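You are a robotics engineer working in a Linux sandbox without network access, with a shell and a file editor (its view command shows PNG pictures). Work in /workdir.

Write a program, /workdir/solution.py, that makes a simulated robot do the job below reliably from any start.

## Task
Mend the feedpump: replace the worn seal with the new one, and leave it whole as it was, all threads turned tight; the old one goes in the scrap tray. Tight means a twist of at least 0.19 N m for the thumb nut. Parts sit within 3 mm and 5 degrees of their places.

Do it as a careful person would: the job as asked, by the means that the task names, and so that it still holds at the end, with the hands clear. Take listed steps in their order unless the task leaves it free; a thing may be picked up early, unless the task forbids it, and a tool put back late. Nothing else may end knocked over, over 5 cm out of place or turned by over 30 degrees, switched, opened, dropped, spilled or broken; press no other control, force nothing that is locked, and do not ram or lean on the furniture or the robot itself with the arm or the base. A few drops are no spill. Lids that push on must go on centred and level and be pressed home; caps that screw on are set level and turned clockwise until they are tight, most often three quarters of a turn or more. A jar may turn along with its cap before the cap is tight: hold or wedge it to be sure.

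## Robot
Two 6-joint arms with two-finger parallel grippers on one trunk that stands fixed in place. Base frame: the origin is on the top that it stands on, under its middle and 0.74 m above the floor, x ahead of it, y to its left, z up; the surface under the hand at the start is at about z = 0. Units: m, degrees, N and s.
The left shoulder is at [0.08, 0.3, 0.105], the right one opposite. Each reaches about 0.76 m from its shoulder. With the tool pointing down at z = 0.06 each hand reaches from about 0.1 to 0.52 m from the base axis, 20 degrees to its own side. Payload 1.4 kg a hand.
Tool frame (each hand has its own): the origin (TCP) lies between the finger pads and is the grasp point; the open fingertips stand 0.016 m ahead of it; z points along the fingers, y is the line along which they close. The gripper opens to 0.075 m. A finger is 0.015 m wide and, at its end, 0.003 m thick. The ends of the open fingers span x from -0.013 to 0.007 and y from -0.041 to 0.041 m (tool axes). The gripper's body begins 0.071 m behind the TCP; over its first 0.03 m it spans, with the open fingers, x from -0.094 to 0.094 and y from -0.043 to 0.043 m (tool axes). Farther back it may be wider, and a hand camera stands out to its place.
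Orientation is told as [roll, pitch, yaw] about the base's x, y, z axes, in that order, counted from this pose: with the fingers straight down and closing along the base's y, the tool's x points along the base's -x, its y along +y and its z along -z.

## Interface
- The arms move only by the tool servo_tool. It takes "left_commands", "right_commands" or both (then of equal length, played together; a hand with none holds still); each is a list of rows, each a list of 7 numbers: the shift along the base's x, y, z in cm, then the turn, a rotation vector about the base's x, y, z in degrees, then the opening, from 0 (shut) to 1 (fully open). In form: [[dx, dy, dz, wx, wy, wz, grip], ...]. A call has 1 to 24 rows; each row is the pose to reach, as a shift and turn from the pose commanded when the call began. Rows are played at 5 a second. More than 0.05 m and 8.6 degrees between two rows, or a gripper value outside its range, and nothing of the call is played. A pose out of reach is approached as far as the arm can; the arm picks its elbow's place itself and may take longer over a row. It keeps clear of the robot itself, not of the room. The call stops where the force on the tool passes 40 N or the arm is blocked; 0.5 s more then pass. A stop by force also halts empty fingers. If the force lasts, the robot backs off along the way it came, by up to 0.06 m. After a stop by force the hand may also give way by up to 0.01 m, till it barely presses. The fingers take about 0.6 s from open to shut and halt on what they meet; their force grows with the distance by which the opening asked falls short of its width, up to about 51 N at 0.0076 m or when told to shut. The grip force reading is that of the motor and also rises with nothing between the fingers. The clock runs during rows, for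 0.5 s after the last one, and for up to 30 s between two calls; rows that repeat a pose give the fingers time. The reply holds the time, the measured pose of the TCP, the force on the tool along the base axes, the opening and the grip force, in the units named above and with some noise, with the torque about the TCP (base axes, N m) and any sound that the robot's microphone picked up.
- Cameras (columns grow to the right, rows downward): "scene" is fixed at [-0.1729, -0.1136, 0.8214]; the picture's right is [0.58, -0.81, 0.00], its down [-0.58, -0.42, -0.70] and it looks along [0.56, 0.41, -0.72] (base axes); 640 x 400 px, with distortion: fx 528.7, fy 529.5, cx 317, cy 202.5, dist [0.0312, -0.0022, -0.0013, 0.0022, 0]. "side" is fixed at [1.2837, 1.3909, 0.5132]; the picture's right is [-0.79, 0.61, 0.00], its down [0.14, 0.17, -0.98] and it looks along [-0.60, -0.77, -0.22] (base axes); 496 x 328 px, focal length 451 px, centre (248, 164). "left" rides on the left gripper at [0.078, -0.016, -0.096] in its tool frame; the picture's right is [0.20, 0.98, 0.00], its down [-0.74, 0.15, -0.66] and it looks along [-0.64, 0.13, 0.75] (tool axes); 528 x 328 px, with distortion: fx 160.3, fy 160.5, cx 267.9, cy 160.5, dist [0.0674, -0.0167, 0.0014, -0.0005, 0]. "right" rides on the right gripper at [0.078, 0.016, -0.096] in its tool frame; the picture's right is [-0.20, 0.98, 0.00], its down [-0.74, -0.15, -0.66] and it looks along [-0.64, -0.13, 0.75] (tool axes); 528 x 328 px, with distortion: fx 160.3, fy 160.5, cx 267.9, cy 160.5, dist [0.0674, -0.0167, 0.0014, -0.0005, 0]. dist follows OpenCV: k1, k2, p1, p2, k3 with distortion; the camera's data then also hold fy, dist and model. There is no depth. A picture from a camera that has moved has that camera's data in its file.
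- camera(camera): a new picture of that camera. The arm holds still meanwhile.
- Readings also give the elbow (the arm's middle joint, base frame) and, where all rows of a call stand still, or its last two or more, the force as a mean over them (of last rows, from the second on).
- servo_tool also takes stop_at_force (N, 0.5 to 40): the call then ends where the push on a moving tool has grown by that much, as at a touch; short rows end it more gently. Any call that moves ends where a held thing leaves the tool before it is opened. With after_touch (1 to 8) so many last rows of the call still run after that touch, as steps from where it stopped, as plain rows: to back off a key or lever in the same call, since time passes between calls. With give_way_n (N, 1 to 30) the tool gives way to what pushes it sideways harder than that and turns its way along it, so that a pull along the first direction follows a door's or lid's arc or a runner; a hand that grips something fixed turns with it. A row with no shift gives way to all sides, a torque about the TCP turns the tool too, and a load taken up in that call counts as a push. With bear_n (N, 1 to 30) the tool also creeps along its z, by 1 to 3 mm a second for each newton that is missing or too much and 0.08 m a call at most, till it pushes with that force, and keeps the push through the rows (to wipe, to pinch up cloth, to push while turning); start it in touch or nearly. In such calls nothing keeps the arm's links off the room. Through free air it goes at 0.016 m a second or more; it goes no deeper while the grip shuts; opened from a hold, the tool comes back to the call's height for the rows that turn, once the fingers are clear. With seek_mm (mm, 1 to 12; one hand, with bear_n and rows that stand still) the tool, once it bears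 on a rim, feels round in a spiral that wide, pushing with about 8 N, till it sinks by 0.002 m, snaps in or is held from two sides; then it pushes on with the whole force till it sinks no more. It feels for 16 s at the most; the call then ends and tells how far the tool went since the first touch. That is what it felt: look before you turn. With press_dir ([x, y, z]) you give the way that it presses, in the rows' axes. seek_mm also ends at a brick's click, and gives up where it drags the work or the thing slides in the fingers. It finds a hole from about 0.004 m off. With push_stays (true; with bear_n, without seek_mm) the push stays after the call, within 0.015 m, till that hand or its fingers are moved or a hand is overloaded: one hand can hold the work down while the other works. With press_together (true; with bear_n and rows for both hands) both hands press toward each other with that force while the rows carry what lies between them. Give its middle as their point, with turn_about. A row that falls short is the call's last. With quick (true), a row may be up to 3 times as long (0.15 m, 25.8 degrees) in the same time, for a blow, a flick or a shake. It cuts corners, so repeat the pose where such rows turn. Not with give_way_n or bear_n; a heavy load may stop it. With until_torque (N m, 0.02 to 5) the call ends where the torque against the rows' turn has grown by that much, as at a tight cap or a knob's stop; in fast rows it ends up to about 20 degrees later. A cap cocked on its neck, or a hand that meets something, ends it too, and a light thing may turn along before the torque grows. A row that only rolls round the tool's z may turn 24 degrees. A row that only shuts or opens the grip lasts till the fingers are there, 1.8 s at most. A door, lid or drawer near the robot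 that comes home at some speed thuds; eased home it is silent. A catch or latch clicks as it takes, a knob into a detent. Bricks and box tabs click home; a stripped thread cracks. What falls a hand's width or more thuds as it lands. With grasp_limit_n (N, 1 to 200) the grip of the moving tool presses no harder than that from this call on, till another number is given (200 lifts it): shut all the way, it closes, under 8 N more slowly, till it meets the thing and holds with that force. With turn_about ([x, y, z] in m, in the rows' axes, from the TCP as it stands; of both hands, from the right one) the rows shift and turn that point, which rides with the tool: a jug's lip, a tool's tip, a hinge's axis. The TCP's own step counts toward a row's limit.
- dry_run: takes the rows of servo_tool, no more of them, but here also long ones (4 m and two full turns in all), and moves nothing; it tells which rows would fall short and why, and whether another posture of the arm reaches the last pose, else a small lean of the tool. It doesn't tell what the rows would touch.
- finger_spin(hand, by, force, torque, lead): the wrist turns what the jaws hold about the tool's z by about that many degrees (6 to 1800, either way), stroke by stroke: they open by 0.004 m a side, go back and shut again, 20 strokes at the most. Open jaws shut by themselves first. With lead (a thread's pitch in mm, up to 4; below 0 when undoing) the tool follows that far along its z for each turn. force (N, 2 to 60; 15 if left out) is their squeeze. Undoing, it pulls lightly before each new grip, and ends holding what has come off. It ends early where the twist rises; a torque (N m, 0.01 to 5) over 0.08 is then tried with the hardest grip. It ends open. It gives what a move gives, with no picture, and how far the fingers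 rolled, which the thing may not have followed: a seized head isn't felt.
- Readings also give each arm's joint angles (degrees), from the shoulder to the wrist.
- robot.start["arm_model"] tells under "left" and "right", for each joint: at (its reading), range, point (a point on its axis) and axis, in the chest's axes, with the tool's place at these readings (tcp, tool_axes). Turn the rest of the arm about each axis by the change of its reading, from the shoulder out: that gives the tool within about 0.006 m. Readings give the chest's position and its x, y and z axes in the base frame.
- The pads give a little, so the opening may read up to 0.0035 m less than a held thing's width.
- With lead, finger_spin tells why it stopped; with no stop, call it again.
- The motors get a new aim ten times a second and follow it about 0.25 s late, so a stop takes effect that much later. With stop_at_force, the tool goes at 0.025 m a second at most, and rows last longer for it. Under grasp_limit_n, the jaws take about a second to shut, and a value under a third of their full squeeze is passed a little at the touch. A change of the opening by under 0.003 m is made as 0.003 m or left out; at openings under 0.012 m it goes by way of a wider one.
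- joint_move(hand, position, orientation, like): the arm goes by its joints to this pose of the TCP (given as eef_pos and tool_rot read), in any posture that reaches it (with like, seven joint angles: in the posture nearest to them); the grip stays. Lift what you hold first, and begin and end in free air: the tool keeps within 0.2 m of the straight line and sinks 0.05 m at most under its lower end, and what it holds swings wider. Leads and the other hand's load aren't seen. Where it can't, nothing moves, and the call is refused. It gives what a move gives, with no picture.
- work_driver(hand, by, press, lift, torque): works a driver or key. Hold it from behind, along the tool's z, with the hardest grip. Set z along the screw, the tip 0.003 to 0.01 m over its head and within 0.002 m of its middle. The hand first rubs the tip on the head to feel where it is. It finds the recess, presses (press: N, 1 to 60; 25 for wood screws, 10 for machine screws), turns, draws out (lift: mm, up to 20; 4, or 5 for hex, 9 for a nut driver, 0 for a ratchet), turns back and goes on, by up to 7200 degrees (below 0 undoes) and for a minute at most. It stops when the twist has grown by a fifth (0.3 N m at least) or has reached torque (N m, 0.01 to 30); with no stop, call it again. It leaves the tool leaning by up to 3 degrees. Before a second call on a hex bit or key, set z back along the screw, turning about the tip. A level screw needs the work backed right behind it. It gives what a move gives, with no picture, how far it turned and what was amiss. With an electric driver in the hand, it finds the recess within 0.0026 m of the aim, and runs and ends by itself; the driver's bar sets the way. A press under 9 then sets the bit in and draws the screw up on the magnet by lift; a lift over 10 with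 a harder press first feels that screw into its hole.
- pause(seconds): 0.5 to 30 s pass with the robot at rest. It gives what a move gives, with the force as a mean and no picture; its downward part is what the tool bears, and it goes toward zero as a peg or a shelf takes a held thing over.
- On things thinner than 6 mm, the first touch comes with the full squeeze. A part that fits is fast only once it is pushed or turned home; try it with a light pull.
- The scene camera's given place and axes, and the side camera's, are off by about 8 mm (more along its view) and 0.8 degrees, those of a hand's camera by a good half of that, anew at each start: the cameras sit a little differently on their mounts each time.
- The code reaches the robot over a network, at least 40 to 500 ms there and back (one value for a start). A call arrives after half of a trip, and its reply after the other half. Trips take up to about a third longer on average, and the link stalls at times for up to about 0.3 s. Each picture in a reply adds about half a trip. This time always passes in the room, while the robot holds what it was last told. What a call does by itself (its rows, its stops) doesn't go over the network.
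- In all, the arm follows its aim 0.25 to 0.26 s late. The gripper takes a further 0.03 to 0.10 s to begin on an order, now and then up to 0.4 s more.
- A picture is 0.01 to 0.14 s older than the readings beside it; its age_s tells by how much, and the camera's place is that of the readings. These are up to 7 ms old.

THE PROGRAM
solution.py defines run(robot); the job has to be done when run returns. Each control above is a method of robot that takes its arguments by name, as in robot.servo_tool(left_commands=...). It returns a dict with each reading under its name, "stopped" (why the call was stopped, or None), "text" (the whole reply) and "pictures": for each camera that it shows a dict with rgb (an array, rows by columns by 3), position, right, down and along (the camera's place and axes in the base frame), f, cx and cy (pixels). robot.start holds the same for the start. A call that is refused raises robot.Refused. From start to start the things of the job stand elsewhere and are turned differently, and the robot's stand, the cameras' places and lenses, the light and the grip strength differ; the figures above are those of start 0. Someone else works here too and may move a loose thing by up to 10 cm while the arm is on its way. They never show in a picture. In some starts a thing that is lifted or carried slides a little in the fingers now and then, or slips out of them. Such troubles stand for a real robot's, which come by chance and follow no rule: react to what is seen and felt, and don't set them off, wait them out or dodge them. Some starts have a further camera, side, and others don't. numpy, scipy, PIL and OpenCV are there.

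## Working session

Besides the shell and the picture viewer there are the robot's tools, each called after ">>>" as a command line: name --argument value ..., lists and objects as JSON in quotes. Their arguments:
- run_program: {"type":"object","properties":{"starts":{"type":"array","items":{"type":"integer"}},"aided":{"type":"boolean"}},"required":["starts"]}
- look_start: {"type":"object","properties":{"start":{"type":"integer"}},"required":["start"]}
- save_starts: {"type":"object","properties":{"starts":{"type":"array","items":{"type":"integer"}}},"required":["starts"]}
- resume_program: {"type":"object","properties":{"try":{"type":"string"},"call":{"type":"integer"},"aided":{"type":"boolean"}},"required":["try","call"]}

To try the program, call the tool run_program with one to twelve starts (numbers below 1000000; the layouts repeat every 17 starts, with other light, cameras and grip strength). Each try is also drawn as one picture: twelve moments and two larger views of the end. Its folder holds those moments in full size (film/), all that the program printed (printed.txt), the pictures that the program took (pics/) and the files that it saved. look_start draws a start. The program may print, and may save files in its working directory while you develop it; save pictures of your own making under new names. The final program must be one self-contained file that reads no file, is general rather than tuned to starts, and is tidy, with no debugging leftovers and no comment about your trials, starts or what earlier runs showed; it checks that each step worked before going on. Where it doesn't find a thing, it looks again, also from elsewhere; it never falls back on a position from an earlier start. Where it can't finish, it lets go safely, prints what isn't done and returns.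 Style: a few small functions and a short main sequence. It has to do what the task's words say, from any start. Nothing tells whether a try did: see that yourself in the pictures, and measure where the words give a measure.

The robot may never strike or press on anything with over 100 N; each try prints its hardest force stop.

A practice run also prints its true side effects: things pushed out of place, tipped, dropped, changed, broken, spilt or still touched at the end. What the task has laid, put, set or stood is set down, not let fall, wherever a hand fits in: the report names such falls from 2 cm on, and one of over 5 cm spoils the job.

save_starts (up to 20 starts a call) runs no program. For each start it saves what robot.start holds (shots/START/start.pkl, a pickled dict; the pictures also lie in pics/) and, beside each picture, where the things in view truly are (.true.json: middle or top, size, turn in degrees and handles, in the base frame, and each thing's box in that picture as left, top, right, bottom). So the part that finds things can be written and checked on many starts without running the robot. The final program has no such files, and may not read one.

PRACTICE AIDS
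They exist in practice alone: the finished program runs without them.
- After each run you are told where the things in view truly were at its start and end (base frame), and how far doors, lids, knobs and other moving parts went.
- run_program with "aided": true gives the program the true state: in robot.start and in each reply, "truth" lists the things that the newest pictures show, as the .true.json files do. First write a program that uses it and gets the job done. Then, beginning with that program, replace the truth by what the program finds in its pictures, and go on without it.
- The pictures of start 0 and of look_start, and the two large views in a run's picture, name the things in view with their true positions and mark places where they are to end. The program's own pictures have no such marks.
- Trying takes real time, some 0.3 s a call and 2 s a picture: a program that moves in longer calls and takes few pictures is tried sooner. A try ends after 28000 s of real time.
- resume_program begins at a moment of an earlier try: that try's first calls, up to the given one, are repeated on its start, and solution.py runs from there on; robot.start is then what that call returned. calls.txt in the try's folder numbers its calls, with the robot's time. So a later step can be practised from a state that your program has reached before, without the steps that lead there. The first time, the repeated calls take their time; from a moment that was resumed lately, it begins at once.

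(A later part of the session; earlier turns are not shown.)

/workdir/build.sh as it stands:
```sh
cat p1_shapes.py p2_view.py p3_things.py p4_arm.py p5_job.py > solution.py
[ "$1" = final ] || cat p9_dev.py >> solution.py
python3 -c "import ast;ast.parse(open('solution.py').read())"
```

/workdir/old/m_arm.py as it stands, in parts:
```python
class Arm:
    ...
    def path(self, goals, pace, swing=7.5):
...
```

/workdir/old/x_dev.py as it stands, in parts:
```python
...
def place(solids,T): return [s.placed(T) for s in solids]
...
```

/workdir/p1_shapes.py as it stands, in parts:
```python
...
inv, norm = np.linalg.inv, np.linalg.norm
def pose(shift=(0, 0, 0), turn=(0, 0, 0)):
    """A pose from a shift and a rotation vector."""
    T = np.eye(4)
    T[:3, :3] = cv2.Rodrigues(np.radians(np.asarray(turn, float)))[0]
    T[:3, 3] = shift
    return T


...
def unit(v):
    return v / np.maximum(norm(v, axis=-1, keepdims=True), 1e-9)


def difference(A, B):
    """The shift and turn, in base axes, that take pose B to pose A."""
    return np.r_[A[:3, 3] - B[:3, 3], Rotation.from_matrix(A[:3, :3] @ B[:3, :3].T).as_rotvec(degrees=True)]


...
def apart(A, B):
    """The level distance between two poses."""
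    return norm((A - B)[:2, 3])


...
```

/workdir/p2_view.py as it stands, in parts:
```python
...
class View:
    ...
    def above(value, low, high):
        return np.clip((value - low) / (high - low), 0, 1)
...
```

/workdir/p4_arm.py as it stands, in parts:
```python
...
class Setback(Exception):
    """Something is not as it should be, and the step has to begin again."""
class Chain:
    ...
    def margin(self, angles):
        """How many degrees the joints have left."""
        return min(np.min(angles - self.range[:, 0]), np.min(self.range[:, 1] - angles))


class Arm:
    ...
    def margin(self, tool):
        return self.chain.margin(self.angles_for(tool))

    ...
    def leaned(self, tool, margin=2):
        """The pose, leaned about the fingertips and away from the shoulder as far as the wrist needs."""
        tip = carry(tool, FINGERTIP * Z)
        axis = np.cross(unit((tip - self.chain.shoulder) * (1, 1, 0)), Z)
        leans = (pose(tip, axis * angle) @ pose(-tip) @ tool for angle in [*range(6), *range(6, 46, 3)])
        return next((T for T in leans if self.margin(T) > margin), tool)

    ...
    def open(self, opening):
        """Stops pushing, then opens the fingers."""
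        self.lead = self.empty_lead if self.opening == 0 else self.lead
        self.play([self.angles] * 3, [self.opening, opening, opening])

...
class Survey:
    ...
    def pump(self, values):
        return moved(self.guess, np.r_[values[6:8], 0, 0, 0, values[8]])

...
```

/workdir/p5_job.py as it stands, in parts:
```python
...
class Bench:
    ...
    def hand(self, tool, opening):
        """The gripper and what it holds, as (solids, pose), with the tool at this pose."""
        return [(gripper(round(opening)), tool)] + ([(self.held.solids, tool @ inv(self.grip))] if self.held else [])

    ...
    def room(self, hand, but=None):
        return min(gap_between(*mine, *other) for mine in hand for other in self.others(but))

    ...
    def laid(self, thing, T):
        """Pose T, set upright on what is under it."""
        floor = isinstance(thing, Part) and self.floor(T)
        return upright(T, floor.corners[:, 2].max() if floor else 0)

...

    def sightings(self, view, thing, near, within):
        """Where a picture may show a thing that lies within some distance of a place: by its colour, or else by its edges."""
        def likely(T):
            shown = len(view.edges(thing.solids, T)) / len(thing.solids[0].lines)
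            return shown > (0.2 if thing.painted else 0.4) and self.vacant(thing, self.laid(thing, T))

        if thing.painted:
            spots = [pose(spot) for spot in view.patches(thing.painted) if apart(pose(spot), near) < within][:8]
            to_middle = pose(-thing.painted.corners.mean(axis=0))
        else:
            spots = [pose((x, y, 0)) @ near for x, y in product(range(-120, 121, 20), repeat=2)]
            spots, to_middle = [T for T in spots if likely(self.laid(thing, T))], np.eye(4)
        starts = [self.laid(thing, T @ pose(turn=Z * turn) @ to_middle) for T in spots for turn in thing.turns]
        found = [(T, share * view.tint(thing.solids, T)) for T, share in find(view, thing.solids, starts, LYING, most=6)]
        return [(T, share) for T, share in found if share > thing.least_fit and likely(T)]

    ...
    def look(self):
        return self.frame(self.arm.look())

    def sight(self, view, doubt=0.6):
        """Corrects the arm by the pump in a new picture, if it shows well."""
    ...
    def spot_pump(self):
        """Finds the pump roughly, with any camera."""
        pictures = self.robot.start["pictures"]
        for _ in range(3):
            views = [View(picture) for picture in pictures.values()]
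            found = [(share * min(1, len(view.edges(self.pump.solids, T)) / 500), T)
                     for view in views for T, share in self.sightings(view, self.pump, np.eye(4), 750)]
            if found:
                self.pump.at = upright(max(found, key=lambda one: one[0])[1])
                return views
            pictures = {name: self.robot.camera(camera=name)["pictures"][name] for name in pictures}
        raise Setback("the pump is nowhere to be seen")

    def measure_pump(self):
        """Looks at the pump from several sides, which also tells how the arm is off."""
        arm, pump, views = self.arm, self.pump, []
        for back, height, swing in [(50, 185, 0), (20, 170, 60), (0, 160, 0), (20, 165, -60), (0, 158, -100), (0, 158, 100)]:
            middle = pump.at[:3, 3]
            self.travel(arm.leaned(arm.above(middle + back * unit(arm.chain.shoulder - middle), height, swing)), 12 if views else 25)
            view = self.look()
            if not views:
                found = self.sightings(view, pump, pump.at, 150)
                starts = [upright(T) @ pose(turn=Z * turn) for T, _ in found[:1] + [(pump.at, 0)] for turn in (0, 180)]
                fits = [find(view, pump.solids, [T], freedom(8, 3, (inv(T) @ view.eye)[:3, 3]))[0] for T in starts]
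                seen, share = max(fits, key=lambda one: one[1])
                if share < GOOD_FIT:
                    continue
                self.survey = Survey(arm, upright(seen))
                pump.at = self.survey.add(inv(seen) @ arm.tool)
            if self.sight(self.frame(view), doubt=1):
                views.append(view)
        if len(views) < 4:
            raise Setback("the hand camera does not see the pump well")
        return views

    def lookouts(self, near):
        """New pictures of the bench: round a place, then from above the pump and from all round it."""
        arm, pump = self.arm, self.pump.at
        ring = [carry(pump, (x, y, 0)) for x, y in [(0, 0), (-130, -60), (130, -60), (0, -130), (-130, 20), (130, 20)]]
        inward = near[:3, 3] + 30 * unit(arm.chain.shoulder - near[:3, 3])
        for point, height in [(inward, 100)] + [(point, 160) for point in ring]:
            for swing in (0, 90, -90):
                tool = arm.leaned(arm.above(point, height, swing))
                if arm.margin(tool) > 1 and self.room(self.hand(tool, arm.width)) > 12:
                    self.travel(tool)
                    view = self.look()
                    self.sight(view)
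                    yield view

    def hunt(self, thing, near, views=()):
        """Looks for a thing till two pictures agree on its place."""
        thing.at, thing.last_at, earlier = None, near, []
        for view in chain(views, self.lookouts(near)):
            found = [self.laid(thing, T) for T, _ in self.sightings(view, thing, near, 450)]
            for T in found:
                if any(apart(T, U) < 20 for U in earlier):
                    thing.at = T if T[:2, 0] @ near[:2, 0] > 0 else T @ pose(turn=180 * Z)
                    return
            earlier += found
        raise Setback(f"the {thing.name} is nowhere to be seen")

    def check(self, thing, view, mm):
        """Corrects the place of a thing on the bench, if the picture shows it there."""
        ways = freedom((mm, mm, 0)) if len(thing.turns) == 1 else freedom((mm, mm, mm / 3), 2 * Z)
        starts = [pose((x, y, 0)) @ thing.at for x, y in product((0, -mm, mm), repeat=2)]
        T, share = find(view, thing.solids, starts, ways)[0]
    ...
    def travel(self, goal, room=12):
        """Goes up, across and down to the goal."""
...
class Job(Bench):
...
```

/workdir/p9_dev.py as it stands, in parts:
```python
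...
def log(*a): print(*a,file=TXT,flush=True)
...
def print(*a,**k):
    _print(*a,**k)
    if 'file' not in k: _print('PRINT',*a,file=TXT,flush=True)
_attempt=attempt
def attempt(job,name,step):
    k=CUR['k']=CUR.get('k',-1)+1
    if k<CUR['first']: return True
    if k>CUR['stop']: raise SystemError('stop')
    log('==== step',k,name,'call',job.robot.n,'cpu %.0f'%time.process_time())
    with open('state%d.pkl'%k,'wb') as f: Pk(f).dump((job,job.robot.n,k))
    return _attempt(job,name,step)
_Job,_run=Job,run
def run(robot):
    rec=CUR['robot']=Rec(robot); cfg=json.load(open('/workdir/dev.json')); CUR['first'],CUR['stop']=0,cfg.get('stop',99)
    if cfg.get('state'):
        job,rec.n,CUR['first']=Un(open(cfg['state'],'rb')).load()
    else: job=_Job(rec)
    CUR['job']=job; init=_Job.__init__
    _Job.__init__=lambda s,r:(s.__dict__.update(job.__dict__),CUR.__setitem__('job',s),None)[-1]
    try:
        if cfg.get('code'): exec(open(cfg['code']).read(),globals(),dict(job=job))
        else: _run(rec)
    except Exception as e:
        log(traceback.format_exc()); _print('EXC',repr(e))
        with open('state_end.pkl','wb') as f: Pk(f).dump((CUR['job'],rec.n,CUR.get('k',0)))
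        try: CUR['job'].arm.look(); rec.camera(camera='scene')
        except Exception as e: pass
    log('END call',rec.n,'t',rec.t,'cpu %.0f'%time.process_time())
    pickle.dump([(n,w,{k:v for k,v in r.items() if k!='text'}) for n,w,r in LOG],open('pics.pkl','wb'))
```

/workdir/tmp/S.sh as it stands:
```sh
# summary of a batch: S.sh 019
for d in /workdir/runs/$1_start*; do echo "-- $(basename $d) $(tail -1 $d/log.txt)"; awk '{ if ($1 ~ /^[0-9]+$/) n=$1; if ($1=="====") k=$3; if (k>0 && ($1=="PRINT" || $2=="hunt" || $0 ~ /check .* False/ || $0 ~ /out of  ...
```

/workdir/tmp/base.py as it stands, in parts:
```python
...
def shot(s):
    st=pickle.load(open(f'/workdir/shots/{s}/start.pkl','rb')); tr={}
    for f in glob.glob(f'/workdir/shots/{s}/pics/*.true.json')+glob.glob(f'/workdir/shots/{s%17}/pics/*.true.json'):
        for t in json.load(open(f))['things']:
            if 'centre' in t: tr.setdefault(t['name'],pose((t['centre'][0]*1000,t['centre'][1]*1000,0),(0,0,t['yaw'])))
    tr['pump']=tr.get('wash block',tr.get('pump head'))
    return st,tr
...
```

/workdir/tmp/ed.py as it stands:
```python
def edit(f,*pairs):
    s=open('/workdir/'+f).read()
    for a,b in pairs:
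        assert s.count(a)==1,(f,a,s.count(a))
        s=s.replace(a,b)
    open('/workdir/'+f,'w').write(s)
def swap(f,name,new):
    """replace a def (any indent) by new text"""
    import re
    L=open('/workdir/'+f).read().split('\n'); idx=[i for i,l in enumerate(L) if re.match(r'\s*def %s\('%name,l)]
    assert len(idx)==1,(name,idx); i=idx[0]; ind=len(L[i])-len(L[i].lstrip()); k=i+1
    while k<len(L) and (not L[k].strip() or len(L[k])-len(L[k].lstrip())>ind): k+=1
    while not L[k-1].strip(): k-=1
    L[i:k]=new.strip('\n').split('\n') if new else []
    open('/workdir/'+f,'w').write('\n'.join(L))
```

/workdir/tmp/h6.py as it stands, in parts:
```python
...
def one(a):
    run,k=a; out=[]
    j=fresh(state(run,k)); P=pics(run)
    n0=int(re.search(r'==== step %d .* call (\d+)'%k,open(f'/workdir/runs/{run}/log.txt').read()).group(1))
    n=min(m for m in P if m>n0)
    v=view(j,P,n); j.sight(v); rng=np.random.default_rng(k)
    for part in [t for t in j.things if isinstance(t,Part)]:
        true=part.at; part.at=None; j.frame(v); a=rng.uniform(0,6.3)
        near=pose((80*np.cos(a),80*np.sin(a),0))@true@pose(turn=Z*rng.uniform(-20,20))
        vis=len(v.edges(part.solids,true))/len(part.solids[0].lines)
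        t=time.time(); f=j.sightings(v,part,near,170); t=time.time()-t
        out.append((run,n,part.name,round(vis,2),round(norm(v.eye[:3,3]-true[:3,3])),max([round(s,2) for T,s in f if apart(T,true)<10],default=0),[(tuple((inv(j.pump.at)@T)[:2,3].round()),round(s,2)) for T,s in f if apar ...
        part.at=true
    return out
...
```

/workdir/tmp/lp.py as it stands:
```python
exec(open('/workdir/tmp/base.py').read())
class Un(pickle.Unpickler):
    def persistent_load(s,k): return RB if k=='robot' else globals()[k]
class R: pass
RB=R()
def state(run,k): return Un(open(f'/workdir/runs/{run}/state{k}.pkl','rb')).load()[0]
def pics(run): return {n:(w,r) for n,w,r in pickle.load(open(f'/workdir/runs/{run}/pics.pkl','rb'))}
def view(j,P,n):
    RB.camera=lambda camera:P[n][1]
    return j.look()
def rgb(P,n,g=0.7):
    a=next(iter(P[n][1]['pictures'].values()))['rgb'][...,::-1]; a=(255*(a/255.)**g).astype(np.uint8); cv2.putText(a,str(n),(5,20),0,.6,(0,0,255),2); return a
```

```bash
cd /workdir && cat > tmp/e1.py <<'EOF'
from ed import *
swap('p2_view.py','patches','''
    def patches(self, solid, near):
        """Places on the bench where a patch of the solid's colour puts it, the likeliest by size and nearness first."""
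        _, _, stats, middles = cv2.connectedComponentsWithStats((self.colours[solid.colour] > 0.5).astype(np.uint8))
        lens = np.array([[self.f[0], 0, self.centre[0]], [0, self.f[1], self.centre[1]], [0, 0, 1]])
        rays = np.c_[cv2.undistortPoints(middles[:, None], lens, self.dist)[:, 0], np.ones(len(middles))] @ self.eye[:3, :3].T
        depths = (solid.corners[:, 2].mean() - self.eye[2, 3]) / np.minimum(rays[:, 2], -0.01)
        spots = (self.eye[:3, 3] + rays * depths[:, None]) * (1, 1, 0)
        sizes = stats[:, cv2.CC_STAT_AREA] * (depths / self.f[0]) ** 2 / np.ptp(solid.corners[:, :2], axis=0).prod()
        odd = np.abs(np.log(sizes)) + norm(spots - near[:3, 3], axis=1) / 200
        return [pose(spots[k]) for k in np.argsort(odd) if k and stats[k, cv2.CC_STAT_AREA] > 3 and norm(spots[k]) < 900]
''')
edit('p5_job.py',
('def sightings(self, view, thing, near, within):','def sightings(self, view, thing, near):'),
('a thing that lies within some distance of a place:','a thing that lies somewhere near a place:'),
('''            spots = [pose(spot) for spot in view.patches(thing.painted) if apart(pose(spot), near) < within][:8]
            to_middle = pose(-thing.painted.corners.mean(axis=0))
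''','''            spots, to_middle = view.patches(thing.painted, near)[:8], pose(-thing.painted.corners.mean(axis=0))
'''),
('self.pump, np.eye(4), 750)','self.pump, np.eye(4))'),('pump, pump.at, 150)','pump, pump.at)'),
('''        inward = near[:3, 3] + 30 * unit(arm.chain.shoulder - near[:3, 3])
        for point, height in [(inward, 100)] + [(point, 160) for point in ring]:
            for swing in (0, 90, -90):
                tool = arm.leaned(arm.above(point, height, swing))
                if arm.margin(tool) > 1 and self.room(self.hand(tool, arm.width)) > 12:
                    self.travel(tool)
                    view = self.look()
                    self.sight(view)
                    yield view
''','''        for point, swing in product([near[:3, 3]] + ring, (0, 90, -90)):
            tools = (arm.leaned(arm.above(point, height, swing)) for height in (80, 120, 160))
            tool = next((T for T in tools if arm.margin(T) > 1 and self.room(self.hand(T, arm.width)) > 12), None)
            if tool is not None:
                self.travel(tool)
                view = self.look()
                self.sight(view)
                yield view
'''),
('from above the pump and from all round it','from all round the pump'),
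('[(0, 0), (-130, -60), (130, -60), (0, -130), (-130, 20), (130, 20)]','[(0, -120), (-130, -40), (130, -40), (-120, 70), (110, 70), (0, 0)]'))
swap('p5_job.py','hunt','''
    def hunt(self, thing, near, views=()):
        """Looks for a thing till several pictures agree on its place."""
        def support(T):
            shares = [max((share for U, share in found if apart(T, U) < 15), default=0) for found in pictures]
            return sum(sorted(shares)[-3:]) / (1 + (apart(T, near) / 400) ** 2)

        thing.at, thing.last_at, pictures = None, near, []
        for view in chain(views, self.lookouts(near)):
            pictures.append(self.sightings(view, thing, near))
            T, _ = max(chain(*pictures), key=lambda one: support(one[0]) + one[1] / 10, default=(near, 0))
            if len(pictures) > 2 and support(T) > 0.95:
                thing.at = self.laid(thing, T if T[:2, 0] @ near[:2, 0] > 0 else T @ pose(turn=180 * Z))
                return
        raise Setback(f"the {thing.name} is nowhere to be seen")
''')
edit('tmp/h6.py',('near,170)','near)'))
# dev: rehearse hunts
edit('p9_dev.py',("    return _attempt(job,name,step)\n","""    if k==7 and CUR['cfg'].get('rehearse'):
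        rng=np.random.default_rng(int(abs(job.arm.offsets[1])*1e4))
        for part in (job.nuts[rng.integers(2)],job.head):
            if part not in job.things: continue
            true=part.at; a=rng.uniform(0,6.3); n0=job.robot.n
            try: job.hunt(part,pose((85*np.cos(a),85*np.sin(a),0))@true); log('REHEARSE',part.name,difference(part.at,true),job.robot.n-n0)
            except Setback as e: log('REHEARSE',e)
            part.at=true
    return _attempt(job,name,step)
"""),("CUR['first'],CUR['stop']=0,cfg.get('stop',99)","CUR['first'],CUR['stop'],CUR['cfg']=0,cfg.get('stop',99),cfg"))
EOF
cd tmp && python3 e1.py && cd .. && sh build.sh && cat > tmp/t.py <<'EOF'
exec(open('/workdir/tmp/lp.py').read())
bad=0
for s in sorted(int(os.path.basename(d)) for d in glob.glob('/workdir/shots/*')):
    st,tr=shot(s); RB.start=st; j=Job(RB); t=time.time()
    try: j.spot_pump(); d=difference(j.pump.at,tr['pump'])
    except Exception as e: d=np.full(6,999); print(e)
    if norm(d[:2])>25 or abs(d[5])>8: bad+=1; print(s,d.round(),round(time.time()-t,1))
print('bad',bad,len(glob.glob('/workdir/shots/*')))
EOF
cd tmp && time python3 t.py
```

```text
1 [   3.   -9.    0.   -0.   -0. -177.] 5.2
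7 [   4.   -5.    0.   -0.   -0. -179.] 5.5
13 [  15.   -7.    0.   -0.   -0. -175.] 5.9
17 [39.  2.  0.  0.  0. -1.] 4.7
20 [-17.   2.   0.   0.   0. 180.] 4.3
22 [-30.  14.   0.   0.   0.  -0.] 4.9
bad 6 34
real	2m51.212s
user	4m34.456s
sys	0m0.802s
```

```bash
cd /workdir && echo '{"rehearse":1}' > dev.json && sh build.sh
```

```text
(no output)
```

>>> run_program --starts '[0,1,5,10,12,14,15,16,24,30,35,40]' --aided true

```text
start 0: the program ran to its end; ended at 1328 s after 494 calls; force stops 0; side effects: none; picture: runs/020_start0/film.png
truly, at the start (base frame, m): wash block middle [0.392, 0.272, 0.054], turned -135.0 degrees; new seal middle [0.455, 0.177, 0.005], turned 20.0 degrees; pump head middle [0.392, 0.272, 0.082], turned -135.0 degrees; clamp bar middle [0.392, 0.272, 0.107], turned -135.0 degrees; thumb nut middle [0.412, 0.292, 0.117], turned -135.0 degrees; thumb nut middle [0.373, 0.252, 0.117], turned -135.0 degrees; pmp scrap top [0.251, 0.131, 0.004], turned -135.0 degrees; scrap tray middle [0.251, 0.131, 0.013], turned -135.0 degrees; leaflet middle [0.572, -0.001, 0.133], turned -152.0 degrees
truly, at the end (base frame, m): wash block middle [0.392, 0.272, 0.054], turned -135.0 degrees; pump head middle [0.393, 0.273, 0.082], turned -136.0 degrees; clamp bar middle [0.393, 0.272, 0.106], turned -135.0 degrees; thumb nut middle [0.412, 0.292, 0.117], turned 141.0 degrees; thumb nut middle [0.373, 0.252, 0.117], turned -47.0 degrees; worn seal middle [0.248, 0.13, 0.009], turned -150.0 degrees; pmp scrap top [0.251, 0.131, 0.004], turned -135.0 degrees; scrap tray middle [0.251, 0.131, 0.013], turned -135.0 degrees; leaflet middle [0.572, -0.001, 0.133], turned -152.0 degrees
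fit a thumb nut: the thumb nut did not go on
fit a thumb nut: the thumb nut did not go on
The pump has its new seal and is whole again.

start 1: the program ran to its end; ended at 512 s after 194 calls; force stops 0; side effects: none; picture: runs/020_start1/film.png
truly, at the start (base frame, m): wash block middle [0.322, 0.202, 0.054], turned -135.0 degrees; new seal middle [0.398, 0.379, 0.005], turned -47.0 degrees; pump head middle [0.322, 0.202, 0.082], turned -135.0 degrees; clamp bar middle [0.322, 0.202, 0.107], turned -135.0 degrees; thumb nut middle [0.342, 0.221, 0.117], turned -135.0 degrees; thumb nut middle [0.302, 0.182, 0.117], turned -135.0 degrees; pmp scrap top [0.18, 0.06, 0.004], turned -135.0 degrees; scrap tray middle [0.18, 0.06, 0.013], turned -135.0 degrees; leaflet middle [0.526, -0.042, 0.133], turned -144.0 degrees
truly, at the end (base frame, m): wash block middle [0.321, 0.202, 0.054], turned -135.0 degrees; support ring middle [0.321, 0.202, 0.066], turned -135.0 degrees; new seal middle [0.432, 0.382, 0.005], turned -47.0 degrees; seal collar middle [0.409, 0.287, 0.005], turned -75.0 degrees; pump head middle [0.282, 0.415, 0.02], turned -135.0 degrees; clamp bar middle [0.196, 0.216, 0.005], turned -135.0 degrees; thumb nut middle [0.293, 0.314, 0.007], turned -8.0 degrees; thumb nut middle [0.253, 0.272, 0.007], turned -158.0 degrees; worn seal middle [0.184, 0.06, 0.009], turned -149.0 degrees; pmp scrap top [0.18, 0.06, 0.004], turned -135.0 degrees; scrap tray middle [0.18, 0.06, 0.013], turned -135.0 degrees; leaflet middle [0.526, -0.042, 0.133], turned -144.0 degrees
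fit the new seal: something is in the hand's way
fit the new seal: something is in the hand's way
fit the new seal: something is in the hand's way
fit the new seal: something is in the hand's way
fit the new seal: something is in the hand's way
Not done: fit the new seal, fit the seal collar, fit the pump head, fit the clamp bar, fit a thumb nut, screw it down, fit a thumb nut, screw it down, tighten the other nut again, take the hand away

start 5: the program ran to its end; ended at 379 s after 156 calls; force stops 0; side effects: pmp head is still touched; picture: runs/020_start5/film.png
truly, at the start (base frame, m): wash block middle [0.322, 0.202, 0.054], turned -135.0 degrees; new seal middle [0.423, 0.25, 0.005], turned 78.0 degrees; pump head middle [0.322, 0.202, 0.082], turned -135.0 degrees; clamp bar middle [0.322, 0.202, 0.107], turned -135.0 degrees; thumb nut middle [0.342, 0.221, 0.117], turned -135.0 degrees; thumb nut middle [0.302, 0.182, 0.117], turned -135.0 degrees; pmp scrap top [0.18, 0.06, 0.004], turned -135.0 degrees; leaflet middle [0.506, -0.03, 0.133], turned -145.0 degrees; scrap tray middle [0.18, 0.06, 0.013], turned -135.0 degrees
truly, at the end (base frame, m): wash block middle [0.322, 0.202, 0.054], turned -135.0 degrees; support ring middle [0.322, 0.202, 0.066], turned -135.0 degrees; new seal middle [0.423, 0.25, 0.005], turned 78.0 degrees; seal collar middle [0.322, 0.202, 0.085], turned -135.0 degrees; pump head middle [0.373, 0.37, 0.02], turned -135.0 degrees; clamp bar middle [0.196, 0.219, 0.005], turned -135.0 degrees; thumb nut middle [0.297, 0.314, 0.007], turned -77.0 degrees; thumb nut middle [0.254, 0.276, 0.007], turned -158.0 degrees; worn seal middle [0.322, 0.202, 0.075], turned -135.0 degrees; pmp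 scrap top [0.18, 0.06, 0.004], turned -135.0 degrees; leaflet middle [0.506, -0.03, 0.133], turned -145.0 degrees; scrap tray middle [0.18, 0.06, 0.013], turned -135.0 degrees
take off the pump head: something is in the hand's way
take off the pump head: something is in the hand's way
take off the pump head: something is in the hand's way
take off the pump head: something is in the hand's way
take off the pump head: something is in the hand's way
let go: something is in the hand's way
let go: something is in the hand's way
let go: something is in the hand's way
let go: something is in the hand's way
let go: something is in the hand's way
Not done: take off the pump head, take off the seal collar, scrap the worn seal, fit the new seal, fit the seal collar, fit the pump head, fit the clamp bar, fit a thumb nut, screw it down, fit a thumb nut, screw it down, tighten the other nut again, take the hand away

start 10: the program ran to its end; ended at 942 s after 380 calls; force stops 0; side effects: none; picture: runs/020_start10/film.png
truly, at the start (base frame, m): wash block middle [0.322, 0.343, 0.054], turned -135.0 degrees; new seal middle [0.251, 0.38, 0.005], turned -42.0 degrees; pump head middle [0.322, 0.343, 0.082], turned -135.0 degrees; clamp bar middle [0.322, 0.343, 0.106], turned -135.0 degrees; thumb nut middle [0.342, 0.363, 0.117], turned -135.0 degrees; thumb nut middle [0.302, 0.323, 0.117], turned -135.0 degrees; pmp scrap top [0.18, 0.202, 0.004], turned -135.0 degrees; leaflet middle [0.44, 0.111, 0.133], turned -116.0 degrees; scrap tray middle [0.18, 0.202, 0.013], turned -135.0 degrees
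truly, at the end (base frame, m): wash block middle [0.322, 0.343, 0.054], turned -135.0 degrees; pump head middle [0.322, 0.343, 0.082], turned -135.0 degrees; clamp bar middle [0.322, 0.344, 0.106], turned -135.0 degrees; thumb nut middle [0.342, 0.363, 0.117], turned -146.0 degrees; thumb nut middle [0.302, 0.323, 0.117], turned -108.0 degrees; worn seal middle [0.184, 0.202, 0.009], turned -151.0 degrees; pmp scrap top [0.18, 0.201, 0.004], turned -135.0 degrees; scrap tray middle [0.18, 0.201, 0.013], turned -135.0 degrees; leaflet middle [0.44, 0.111, 0.133], turned -116.0 degrees
The pump has its new seal and is whole again.

start 12: the program ran to its end; ended at 1033 s after 399 calls; force stops 0; side effects: none; picture: runs/020_start12/film.png
truly, at the start (base frame, m): wash block middle [0.357, 0.237, 0.054], turned -135.0 degrees; new seal middle [0.338, 0.457, 0.005], turned 29.0 degrees; pump head middle [0.357, 0.237, 0.082], turned -135.0 degrees; clamp bar middle [0.357, 0.237, 0.107], turned -135.0 degrees; thumb nut middle [0.377, 0.257, 0.117], turned -135.0 degrees; thumb nut middle [0.337, 0.217, 0.117], turned -135.0 degrees; pmp scrap top [0.216, 0.095, 0.004], turned -135.0 degrees; scrap tray middle [0.216, 0.095, 0.013], turned -135.0 degrees; leaflet middle [0.69, 0.022, 0.133], turned -134.0 degrees
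truly, at the end (base frame, m): wash block middle [0.357, 0.237, 0.054], turned -135.0 degrees; pump head middle [0.357, 0.237, 0.082], turned -136.0 degrees; clamp bar middle [0.357, 0.237, 0.106], turned -135.0 degrees; thumb nut middle [0.377, 0.257, 0.117], turned -42.0 degrees; thumb nut middle [0.337, 0.217, 0.117], turned -35.0 degrees; worn seal middle [0.218, 0.091, 0.009], turned 150.0 degrees; pmp scrap top [0.216, 0.095, 0.004], turned -135.0 degrees; scrap tray middle [0.216, 0.095, 0.013], turned -135.0 degrees; leaflet middle [0.69, 0.022, 0.133], turned -134.0 degrees
The pump has its new seal and is whole again.

start 14: the program ran to its end; ended at 995 s after 410 calls; force stops 0; side effects: none; picture: runs/020_start14/film.png
truly, at the start (base frame, m): wash block middle [0.286, 0.166, 0.054], turned -135.0 degrees; new seal middle [0.475, 0.177, 0.005], turned 85.0 degrees; pump head middle [0.286, 0.166, 0.082], turned -135.0 degrees; clamp bar middle [0.286, 0.166, 0.107], turned -135.0 degrees; thumb nut middle [0.306, 0.186, 0.117], turned -135.0 degrees; thumb nut middle [0.267, 0.146, 0.117], turned -135.0 degrees; pmp scrap top [0.145, 0.025, 0.004], turned -135.0 degrees; scrap tray middle [0.145, 0.025, 0.013], turned -135.0 degrees; leaflet middle [0.628, -0.026, 0.133], turned -134.0 degrees
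truly, at the end (base frame, m): wash block middle [0.286, 0.166, 0.054], turned -135.0 degrees; new seal middle [0.287, 0.166, 0.075], turned 75.0 degrees; pump head middle [0.287, 0.166, 0.082], turned -136.0 degrees; clamp bar middle [0.287, 0.166, 0.106], turned -135.0 degrees; thumb nut middle [0.306, 0.186, 0.117], turned -62.0 degrees; thumb nut middle [0.267, 0.146, 0.117], turned 148.0 degrees; worn seal middle [0.146, 0.022, 0.009], turned 150.0 degrees; pmp scrap top [0.145, 0.025, 0.004], turned -135.0 degrees; scrap tray middle [0.145, 0.025, 0.013], turned -135.0 degrees; leaflet middle [0.628, -0.026, 0.133], turned -134.0 degrees
The pump has its new seal and is whole again.

start 15: the program ran to its end; ended at 1166 s after 476 calls; force stops 0; side effects: none; picture: runs/020_start15/film.png
truly, at the start (base frame, m): wash block middle [0.235, -0.08, 0.054], turned -90.0 degrees; new seal middle [0.222, 0.154, 0.005], turned -41.0 degrees; pump head middle [0.235, -0.08, 0.082], turned -90.0 degrees; clamp bar middle [0.235, -0.08, 0.107], turned -90.0 degrees; thumb nut middle [0.235, -0.052, 0.117], turned -90.0 degrees; thumb nut middle [0.235, -0.108, 0.117], turned -90.0 degrees; pmp scrap top [0.235, -0.28, 0.004], turned -90.0 degrees; scrap tray middle [0.235, -0.28, 0.013], turned -90.0 degrees; leaflet middle [0.564, -0.105, 0.133], turned -80.0 degrees
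truly, at the end (base frame, m): wash block middle [0.235, -0.08, 0.054], turned -90.0 degrees; new seal middle [0.235, -0.08, 0.075], turned 53.0 degrees; pump head middle [0.235, -0.08, 0.082], turned -90.0 degrees; clamp bar middle [0.235, -0.08, 0.106], turned -90.0 degrees; thumb nut middle [0.235, -0.052, 0.117], turned 62.0 degrees; thumb nut middle [0.235, -0.108, 0.117], turned -52.0 degrees; worn seal middle [0.241, -0.282, 0.009], turned -165.0 degrees; pmp scrap top [0.235, -0.28, 0.004], turned -90.0 degrees; scrap tray middle [0.235, -0.28, 0.013], turned -90.0 degrees; leaflet middle [0.564, -0.105, 0.133], turned -80.0 degrees
fit the new seal: the new seal did not go on
The pump has its new seal and is whole again.

start 16: the program ran to its end; ended at 909 s after 384 calls; force stops 0; side effects: none; picture: runs/020_start16/film.png
truly, at the start (base frame, m): wash block middle [0.357, 0.237, 0.054], turned -135.0 degrees; new seal middle [0.434, 0.341, 0.005], turned -32.0 degrees; pump head middle [0.357, 0.237, 0.082], turned -135.0 degrees; clamp bar middle [0.357, 0.237, 0.107], turned -135.0 degrees; thumb nut middle [0.377, 0.257, 0.117], turned -135.0 degrees; thumb nut middle [0.337, 0.217, 0.117], turned -135.0 degrees; pmp scrap top [0.216, 0.095, 0.004], turned -135.0 degrees; leaflet middle [0.554, 0.082, 0.133], turned -144.0 degrees; scrap tray middle [0.216, 0.095, 0.013], turned -135.0 degrees
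truly, at the end (base frame, m): wash block middle [0.357, 0.237, 0.054], turned -135.0 degrees; new seal middle [0.357, 0.237, 0.075], turned -81.0 degrees; pump head middle [0.357, 0.237, 0.082], turned -135.0 degrees; clamp bar middle [0.357, 0.237, 0.106], turned -135.0 degrees; thumb nut middle [0.377, 0.257, 0.117], turned -89.0 degrees; thumb nut middle [0.337, 0.217, 0.117], turned -21.0 degrees; worn seal middle [0.217, 0.094, 0.009], turned 150.0 degrees; pmp scrap top [0.216, 0.095, 0.004], turned -135.0 degrees; scrap tray middle [0.216, 0.095, 0.013], turned -135.0 degrees; leaflet middle [0.554, 0.082, 0.133], turned -144.0 degrees
The pump has its new seal and is whole again.

start 24: the program ran to its end; ended at 755 s after 301 calls; force stops 0; side effects: none; picture: runs/020_start24/film.png
truly, at the start (base frame, m): wash block middle [0.322, 0.202, 0.054], turned -135.0 degrees; new seal middle [0.237, 0.152, 0.005], turned -180.0 degrees; pump head middle [0.322, 0.202, 0.082], turned -135.0 degrees; clamp bar middle [0.322, 0.202, 0.107], turned -135.0 degrees; thumb nut middle [0.342, 0.221, 0.117], turned -135.0 degrees; thumb nut middle [0.302, 0.182, 0.117], turned -135.0 degrees; pmp scrap top [0.18, 0.06, 0.004], turned -135.0 degrees; scrap tray middle [0.18, 0.06, 0.013], turned -135.0 degrees; leaflet middle [0.634, 0.029, 0.133], turned -140.0 degrees
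truly, at the end (base frame, m): wash block middle [0.322, 0.202, 0.054], turned -135.0 degrees; new seal middle [0.211, 0.318, 0.005], turned -41.0 degrees; seal collar middle [0.401, 0.294, 0.005], turned -152.0 degrees; pump head middle [0.383, 0.374, 0.02], turned -135.0 degrees; clamp bar middle [0.18, 0.205, 0.005], turned -135.0 degrees; thumb nut middle [0.294, 0.312, 0.007], turned -75.0 degrees; thumb nut middle [0.251, 0.277, 0.007], turned -163.0 degrees; worn seal middle [0.178, 0.059, 0.017], turned 148.0 degrees; pmp scrap top [0.18, 0.06, 0.004], turned -135.0 degrees; scrap tray middle [0.18, 0.06, 0.013], turned -135.0 degrees; leaflet middle [0.634, 0.029, 0.133], turned -140.0 degrees
fit the new seal: the new seal did not come to rest at its seat
fit the new seal: the new seal did not come to rest at its seat
fit the new seal: the new seal did not come to rest at its seat
fit the new seal: the new seal did not come to rest at its seat
fit the new seal: the new seal did not come to rest at its seat
Not done: fit the new seal, fit the seal collar, fit the pump head, fit the clamp bar, fit a thumb nut, screw it down, fit a thumb nut, screw it down, tighten the other nut again, take the hand away

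start 30: the program ran to its end; ended at 1031 s after 413 calls; force stops 0; side effects: none; picture: runs/020_start30/film.png
truly, at the start (base frame, m): wash block middle [0.322, 0.202, 0.054], turned -135.0 degrees; new seal middle [0.395, 0.182, 0.005], turned -101.0 degrees; pump head middle [0.322, 0.202, 0.082], turned -135.0 degrees; clamp bar middle [0.322, 0.202, 0.107], turned -135.0 degrees; thumb nut middle [0.342, 0.221, 0.117], turned -135.0 degrees; thumb nut middle [0.302, 0.182, 0.117], turned -135.0 degrees; pmp scrap top [0.18, 0.06, 0.004], turned -135.0 degrees; scrap tray middle [0.18, 0.06, 0.013], turned -135.0 degrees; leaflet middle [0.587, -0.019, 0.133], turned -122.0 degrees
truly, at the end (base frame, m): wash block middle [0.322, 0.202, 0.054], turned -135.0 degrees; new seal middle [0.322, 0.202, 0.075], turned -124.0 degrees; pump head middle [0.322, 0.202, 0.082], turned -135.0 degrees; clamp bar middle [0.322, 0.201, 0.106], turned -135.0 degrees; thumb nut middle [0.342, 0.221, 0.117], turned -58.0 degrees; thumb nut middle [0.302, 0.182, 0.117], turned 145.0 degrees; worn seal middle [0.175, 0.063, 0.009], turned 152.0 degrees; pmp scrap top [0.18, 0.06, 0.004], turned -135.0 degrees; scrap tray middle [0.18, 0.06, 0.013], turned -135.0 degrees; leaflet middle [0.587, -0.019, 0.133], turned -122.0 degrees
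The pump has its new seal and is whole again.

start 35: the program ran to its end; ended at 1145 s after 422 calls; force stops 1, the hardest at 40 N; side effects: none; picture: runs/020_start35/film.png
truly, at the start (base frame, m): wash block middle [0.322, 0.202, 0.054], turned -135.0 degrees; new seal middle [0.398, 0.379, 0.005], turned -47.0 degrees; pump head middle [0.322, 0.202, 0.082], turned -135.0 degrees; clamp bar middle [0.322, 0.202, 0.107], turned -135.0 degrees; thumb nut middle [0.342, 0.221, 0.117], turned -135.0 degrees; thumb nut middle [0.302, 0.182, 0.117], turned -135.0 degrees; pmp scrap top [0.18, 0.06, 0.004], turned -135.0 degrees; scrap tray middle [0.18, 0.06, 0.013], turned -135.0 degrees; leaflet middle [0.526, -0.042, 0.133], turned -144.0 degrees
truly, at the end (base frame, m): wash block middle [0.322, 0.201, 0.054], turned -135.0 degrees; pump head middle [0.322, 0.202, 0.082], turned -135.0 degrees; clamp bar middle [0.322, 0.201, 0.106], turned -136.0 degrees; thumb nut middle [0.342, 0.221, 0.117], turned -2.0 degrees; thumb nut middle [0.302, 0.182, 0.117], turned -179.0 degrees; worn seal middle [0.184, 0.059, 0.009], turned -151.0 degrees; pmp scrap top [0.18, 0.06, 0.004], turned -135.0 degrees; scrap tray middle [0.18, 0.06, 0.013], turned -135.0 degrees; leaflet middle [0.526, -0.042, 0.133], turned -144.0 degrees
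fit the new seal: something is in the hand's way
fit the seal collar: stopped in row 8 (left hand): the force on the tool passed its limit at 40 N (the readings are from after the stop); the commanded pose is now the measured one
The pump has its new seal and is whole again.

start 40: the program ran to its end; ended at 1557 s after 639 calls; force stops 1, the hardest at 40 N; side effects: none; picture: runs/020_start40/film.png
truly, at the start (base frame, m): wash block middle [0.392, 0.272, 0.054], turned -135.0 degrees; new seal middle [0.29, 0.298, 0.005], turned 59.0 degrees; pump head middle [0.392, 0.272, 0.082], turned -135.0 degrees; clamp bar middle [0.392, 0.272, 0.107], turned -135.0 degrees; thumb nut middle [0.412, 0.292, 0.117], turned -135.0 degrees; thumb nut middle [0.373, 0.252, 0.117], turned -135.0 degrees; pmp scrap top [0.251, 0.131, 0.004], turned -135.0 degrees; scrap tray middle [0.251, 0.131, 0.013], turned -135.0 degrees; leaflet middle [0.71, 0.053, 0.133], turned -132.0 degrees
truly, at the end (base frame, m): wash block middle [0.393, 0.272, 0.054], turned -135.0 degrees; pump head middle [0.393, 0.273, 0.082], turned -136.0 degrees; clamp bar middle [0.393, 0.272, 0.106], turned -135.0 degrees; thumb nut middle [0.412, 0.292, 0.117], turned -128.0 degrees; thumb nut middle [0.373, 0.252, 0.117], turned -26.0 degrees; worn seal middle [0.253, 0.128, 0.009], turned 151.0 degrees; pmp scrap top [0.251, 0.131, 0.004], turned -135.0 degrees; scrap tray middle [0.251, 0.131, 0.013], turned -135.0 degrees; leaflet middle [0.71, 0.053, 0.133], turned -132.0 degrees
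fit the new seal: stopped in row 8 (left hand): the force on the tool passed its limit at 40 N (the readings are from after the stop); the commanded pose is now the measured one
fit the seal collar: the seal collar did not go on
fit the pump head: the pump head did not go on
fit a thumb nut: the thumb nut did not go on
fit a thumb nut: stopped in row 1 (left hand): the held thing left the tool; the commanded pose is now the measured one
fit a thumb nut: the thumb nut did not go on
fit a thumb nut: the thumb nut did not go on
The pump has its new seal and is whole again.
```

```bash
cd /workdir && sh tmp/S.sh 020 150 6; grep -h REHEARSE runs/020_start*/log.txt | cut -c1-100; grep -n "step 6" runs/020_start24/log.txt; awk '/==== step 6/,/==== step 7/' runs/020_start24/log.txt | sed 's/   */ /g' | cut -c1-190
```

```text
-- 020_start0 END call 494 t 1328.1 cpu 93
7 155 . hunt thumb nut [0.69, 0.44, 0.78, 0.32, 0.29, 0.0] [-61.6 -97.6 0. ][ 0. 0. -32.8]
7 163 . hunt pump head [0.48, 0.61, 0.61, 0.61, 0.24, 0.6] [ -13.6 -177. 0. ][0. 0. 0.2]
11 305 PRINT fit a thumb nut: the thumb nut did not go on
-- 020_start1 END call 194 t 511.8 cpu 48
7 168 . hunt pump head [0.6, 0.36, 0.2, 0.2, 0.29, 0.36] [-123.1 -177.7 0. ][ 0. 0. -0.3]
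7 171 PRINT fit the new seal: something is in the hand's way
-- 020_start10 END call 380 t 942.2 cpu 79
7 151 . hunt thumb nut [0.29, 0.73, 0.75, 0.43, 0.43, 0.0] [-61.4 -99. 0. ][ 0. 0. 129.2]
7 161 . hunt pump head [0.77, 0.77, 0.77, 0.77, 0.77, 0.77] [-145.6 -101. 0. ][0. 0. 0.1]
-- 020_start12 END call 399 t 1032.4 cpu 76
7 162 . hunt thumb nut [0.27, 0.27, 0.25, 0.58, 0.59, 0.83] [-65.6 -99.5 0. ][ 0. 0. 143.9]
7 168 . hunt pump head [0.16, 0.2, 0.16, 0.21, 0.2, 0.25] [-203.1 -59.3 0. ][0. 0. 0.4]
-- 020_start14 END call 410 t 994.7 cpu 78
7 172 . hunt thumb nut [0.83, 0.32, 0.62, 0.37, 0.33, 0.56] [ -2.1 -97.4 0. ][ 0. 0. -39.3]
7 186 . hunt pump head [0.27, 0.29, 0.79, 0.8, 0.46, 0.79] [-222.1 5.4 0. ][ 0. 0. -0.5]
-- 020_start15 END call 476 t 1166.2 cpu 122
7 154 . hunt thumb nut [0.52, 0.14, 0.51, 0.28, 0.17, 0.1] [ 3.5 -99.4 0. ][ 0. 0. 93.9]
7 231 PRINT fit the new seal: the new seal did not go on
-- 020_start16 END call 384 t 908.8 cpu 72
7 159 . hunt thumb nut [0.44, 0.75, 0.37, 0.37, 0.5, 0.72] [-63.5 -99.9 0. ][ 0. 0. -38.]
7 165 . hunt pump head [0.17, 0.17, 0.18, 0.32, 0.18, 0.24] [-146.3 -117.8 0. ][ 0. 0. -0.7]
-- 020_start24 END call 301 t 754.7 cpu 70
7 156 . hunt thumb nut [0.28, 0.23, 0.33, 0.24, 0.24, 0.0] [ -2.4 -109.4 0. ][ 0. 0. -37.8]
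7 162 . hunt pump head [0.68, 0.14, 0.64, 0.23, 0.71, 0.73] [-162.7 -88. 0. ][ 0. 0. -0.7]
7 188 PRINT fit the new seal: the new seal did not come to rest at its seat
-- 020_start30 END call 413 t 1031.3 cpu 79
7 165 . hunt thumb nut [0.42, 0.44, 0.4, 0.0, 0.57, 0.34] [ -4.8 -99.7 0. ][ 0. 0. -31.9]
7 171 . hunt pump head [0.2, 0.17, 0.21, 0.21, 0.3, 0.22] [-166.4 -76.5 0. ][ 0. 0. -0.2]
-- 020_start35 END call 422 t 1144.4 cpu 77
7 160 . hunt thumb nut [0.77, 0.47, 0.77, 0.46, 0.49, 0.46] [-62.7 -97.7 0. ][ 0. 0. 136.2]
7 166 . hunt pump head [0.59, 0.6, 0.23, 0.17, 0.23, 0.22] [-123.3 -181. 0. ][0. 0. 0.3]
7 183 PRINT fit the new seal: something is in the hand's way
8 220 PRINT fit the seal collar: stopped in row 8 (left hand): the force on the tool passed its limit at 40 N (the readings are from after the stop); 
-- 020_start40 END call 639 t 1557.1 cpu 102
7 156 . hunt thumb nut [0.48, 0.5, 0.76, 0.74, 0.4, 0.0] [-47.5 -96.5 0. ][ 0. 0. 137.9]
7 162 . hunt pump head [0.33, 0.77, 0.76, 0.14, 0.77, 0.24] [-167.1 -81.4 0. ][0. 0. 0.5]
7 166 PRINT fit the new seal: stopped in row 8 (left hand): the force on the tool passed its limit at 40 N (the readings are from after the stop); the
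8 223 PRINT fit the seal collar: the seal collar did not go on
9 305 PRINT fit the pump head: the pump head did not go on
11 395 PRINT fit a thumb nut: the thumb nut did not go on
-- 020_start5 END call 156 t 379.1 cpu 26
4 111 PRINT take off the pump head: something is in the hand's way
5 136 PRINT let go: something is in the hand's way
REHEARSE thumb nut [  1.6  -0.8   0.    0.    0.  -77.7] 8
REHEARSE pump head [3.5 1.7 0.  0.  0.  0.3] 8
REHEARSE the hand finds no clear way
REHEARSE pump head [ 1.9 -2.2  0.   0.   0.  -0.5] 12
REHEARSE thumb nut [3.1 0.1 0.  0.  0.  9.9] 8
REHEARSE pump head [-0.1  3.3  0.   0.   0.   1.3] 10
REHEARSE thumb nut [2.2 3.5 0.  0.  0.  9.2] 10
REHEARSE pump head [0.9 1.5 0.  0.  0.  0.9] 6
REHEARSE thumb nut [  0.8   0.2   0.    0.    0.  -38.5] 20
REHEARSE pump head [ 0.7 -0.9  0.   0.   0.   0.5] 14
REHEARSE thumb nut [  1.8  -2.4   0.    0.    0.  -41.3] 8
REHEARSE the pump head is nowhere to be seen
REHEARSE thumb nut [  1.3   2.1   0.    0.    0.  -82.1] 9
REHEARSE pump head [0.2 1.5 0.  0.  0.  0.5] 6
REHEARSE thumb nut [ -4.5   6.6   0.    0.    0.  -37.5] 9
REHEARSE pump head [-5.1  5.6  0.   0.   0.  -0.3] 6
REHEARSE thumb nut [  1.4   2.2   0.    0.    0.  -46. ] 14
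REHEARSE pump head [0.6 1.3 0.  0.  0.  0.7] 6
REHEARSE thumb nut [  2.2   0.9   0.    0.    0.  -14.2] 12
REHEARSE pump head [-2.5  0.7  0.   0.   0.   0.5] 6
REHEARSE thumb nut [  4.3   1.9   0.    0.    0.  -11.9] 8
REHEARSE pump head [2.2 4.9 0.  0.  0.  1.3] 6
191:==== step 6 scrap the worn seal call 130 cpu 27
==== step 6 scrap the worn seal call 130 cpu 27
131 t375 scrap/grasp/approach/travel/move [-119.2 1.8 89.1][ -0.9 0. 135.6] F [-2 0 -2] w34.2 g0 
132 t377 scrap/grasp/approach/travel [ -5.8 -0.2 179.7][ -4. -3.9 164.4] F [ 1 1 -1] w34.2 g0 
133 t378 scrap/grasp/approach/travel/move [ 0. -0.4 115.3][ -0.9 -0.4 164.5] F [1 1 2] w34.2 g0 
134 t381 scrap/grasp/approach/settle/ease [ 0. 1.2 109.6][ -0. -0.1 164.7] F [-1 0 0] w34.2 g0 
 . settle lead [-0.2 -0.2 0.1 -0.1 0. -0.1] miss [ 0.8 -0.9 1.1 0. -0.1 -0.3]
135 PIC scrap/grasp/see_pump/look/look | TRUTH support ring [ 0.7 -0.7 66. 0. 0. ]; seal collar [-120.9 -9.2 5. -17. 0. ]; worn seal [ 0. -0. 75. -3. 0.]
 . sight True [0.47, 0.42] bias [-3.5 -3.7 1.5 2.6 -2.2 0.8]
136 t386 scrap/grasp/settle/ease [-0.3 -0.5 88.5][ 0.2 0.1 165. ] F [1 0 0] w34.2 g0 
 . settle lead [-0.1 -0.3 0.2 -0.3 -0. 0. ] miss [-0.1 0.6 0. 0.1 0.2 -0. ]
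137 t387 scrap/grasp/hold/shut [-0.1 2.3 88.5][ -0.5 0.1 165. ] F [2 0 1] w21.0 g52 
 . hold worn seal part in tool [ 0.7 0. 18.4]
138 t388 scrap/lift/move [ 0.6 1.5 119.7][ -0.1 0.8 165. ] F [-1 0 -2] w21.0 g52 
139 t391 scrap/lift/settle/ease [ 0.6 0.3 124.4][ -0.1 -0.1 165.1] F [0 0 0] w21.0 g52 
 . settle lead [-0.2 -0.1 -0.3 0.1 0. -0.2] miss [-0.2 -0.6 -1.4 -0.1 -0.1 0.1]
140 t393 scrap/travel/move [ -1.2 -1.4 170.2][ -2.3 -2.3 165.2] F [-2 -1 -2] w21.0 g52 
141 t397 scrap/travel [197.6 15.1 99.3][-0.9 -0.4 91.2] F [0 1 0] w21.0 g52 
142 PIC scrap/look_at/look/look | TRUTH support ring [198.7 3.5 74. -73. 4. ]; worn seal [198.7 3.5 83. -76. 4. ]
 . sight True [0.55, 0.6] bias [-2.6 0.4 -3.9 1.1 -0.3 0.2]
 . check scrap tray True [0.81, 0.81, 0.81] [201.3 2.2 -0.7][0. 0. 0.2]
143 t399 scrap/set_down/travel [202. 5.4 41.5][-1.3 -0.6 89.9] F [ 1 -1 1] w21.0 g52 
144 t402 scrap/set_down/settle/ease [201.2 3.2 31.7][-0.5 0.2 90.3] F [-1 2 -2] w21.0 g52 
 . settle lead [-0.1 -0.3 -0.2 0.2 0. -0.3] miss [ 0.1 -0.3 -0.8 0.1 0.1 0.2]
145 t405 scrap/set_down/touch_down/ease [202.4 7.2 28.1][-1. -1.1 90.1] F [1 0 6] w21.0 g52 
 . touch_down 5.7
146 t407 scrap/set_down/let_go/open [202.7 6.9 28.6][-1.1 -1.1 90.1] F [ 0 1 -1] w33.0 g0 
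147 t408 scrap/set_down/let_go/rise/move [202.3 6.5 45.3][-1. -0.7 90. ] F [ 0 0 -2] w33.0 g0 
==== step 7 fit the new seal call 147 cpu 32
```

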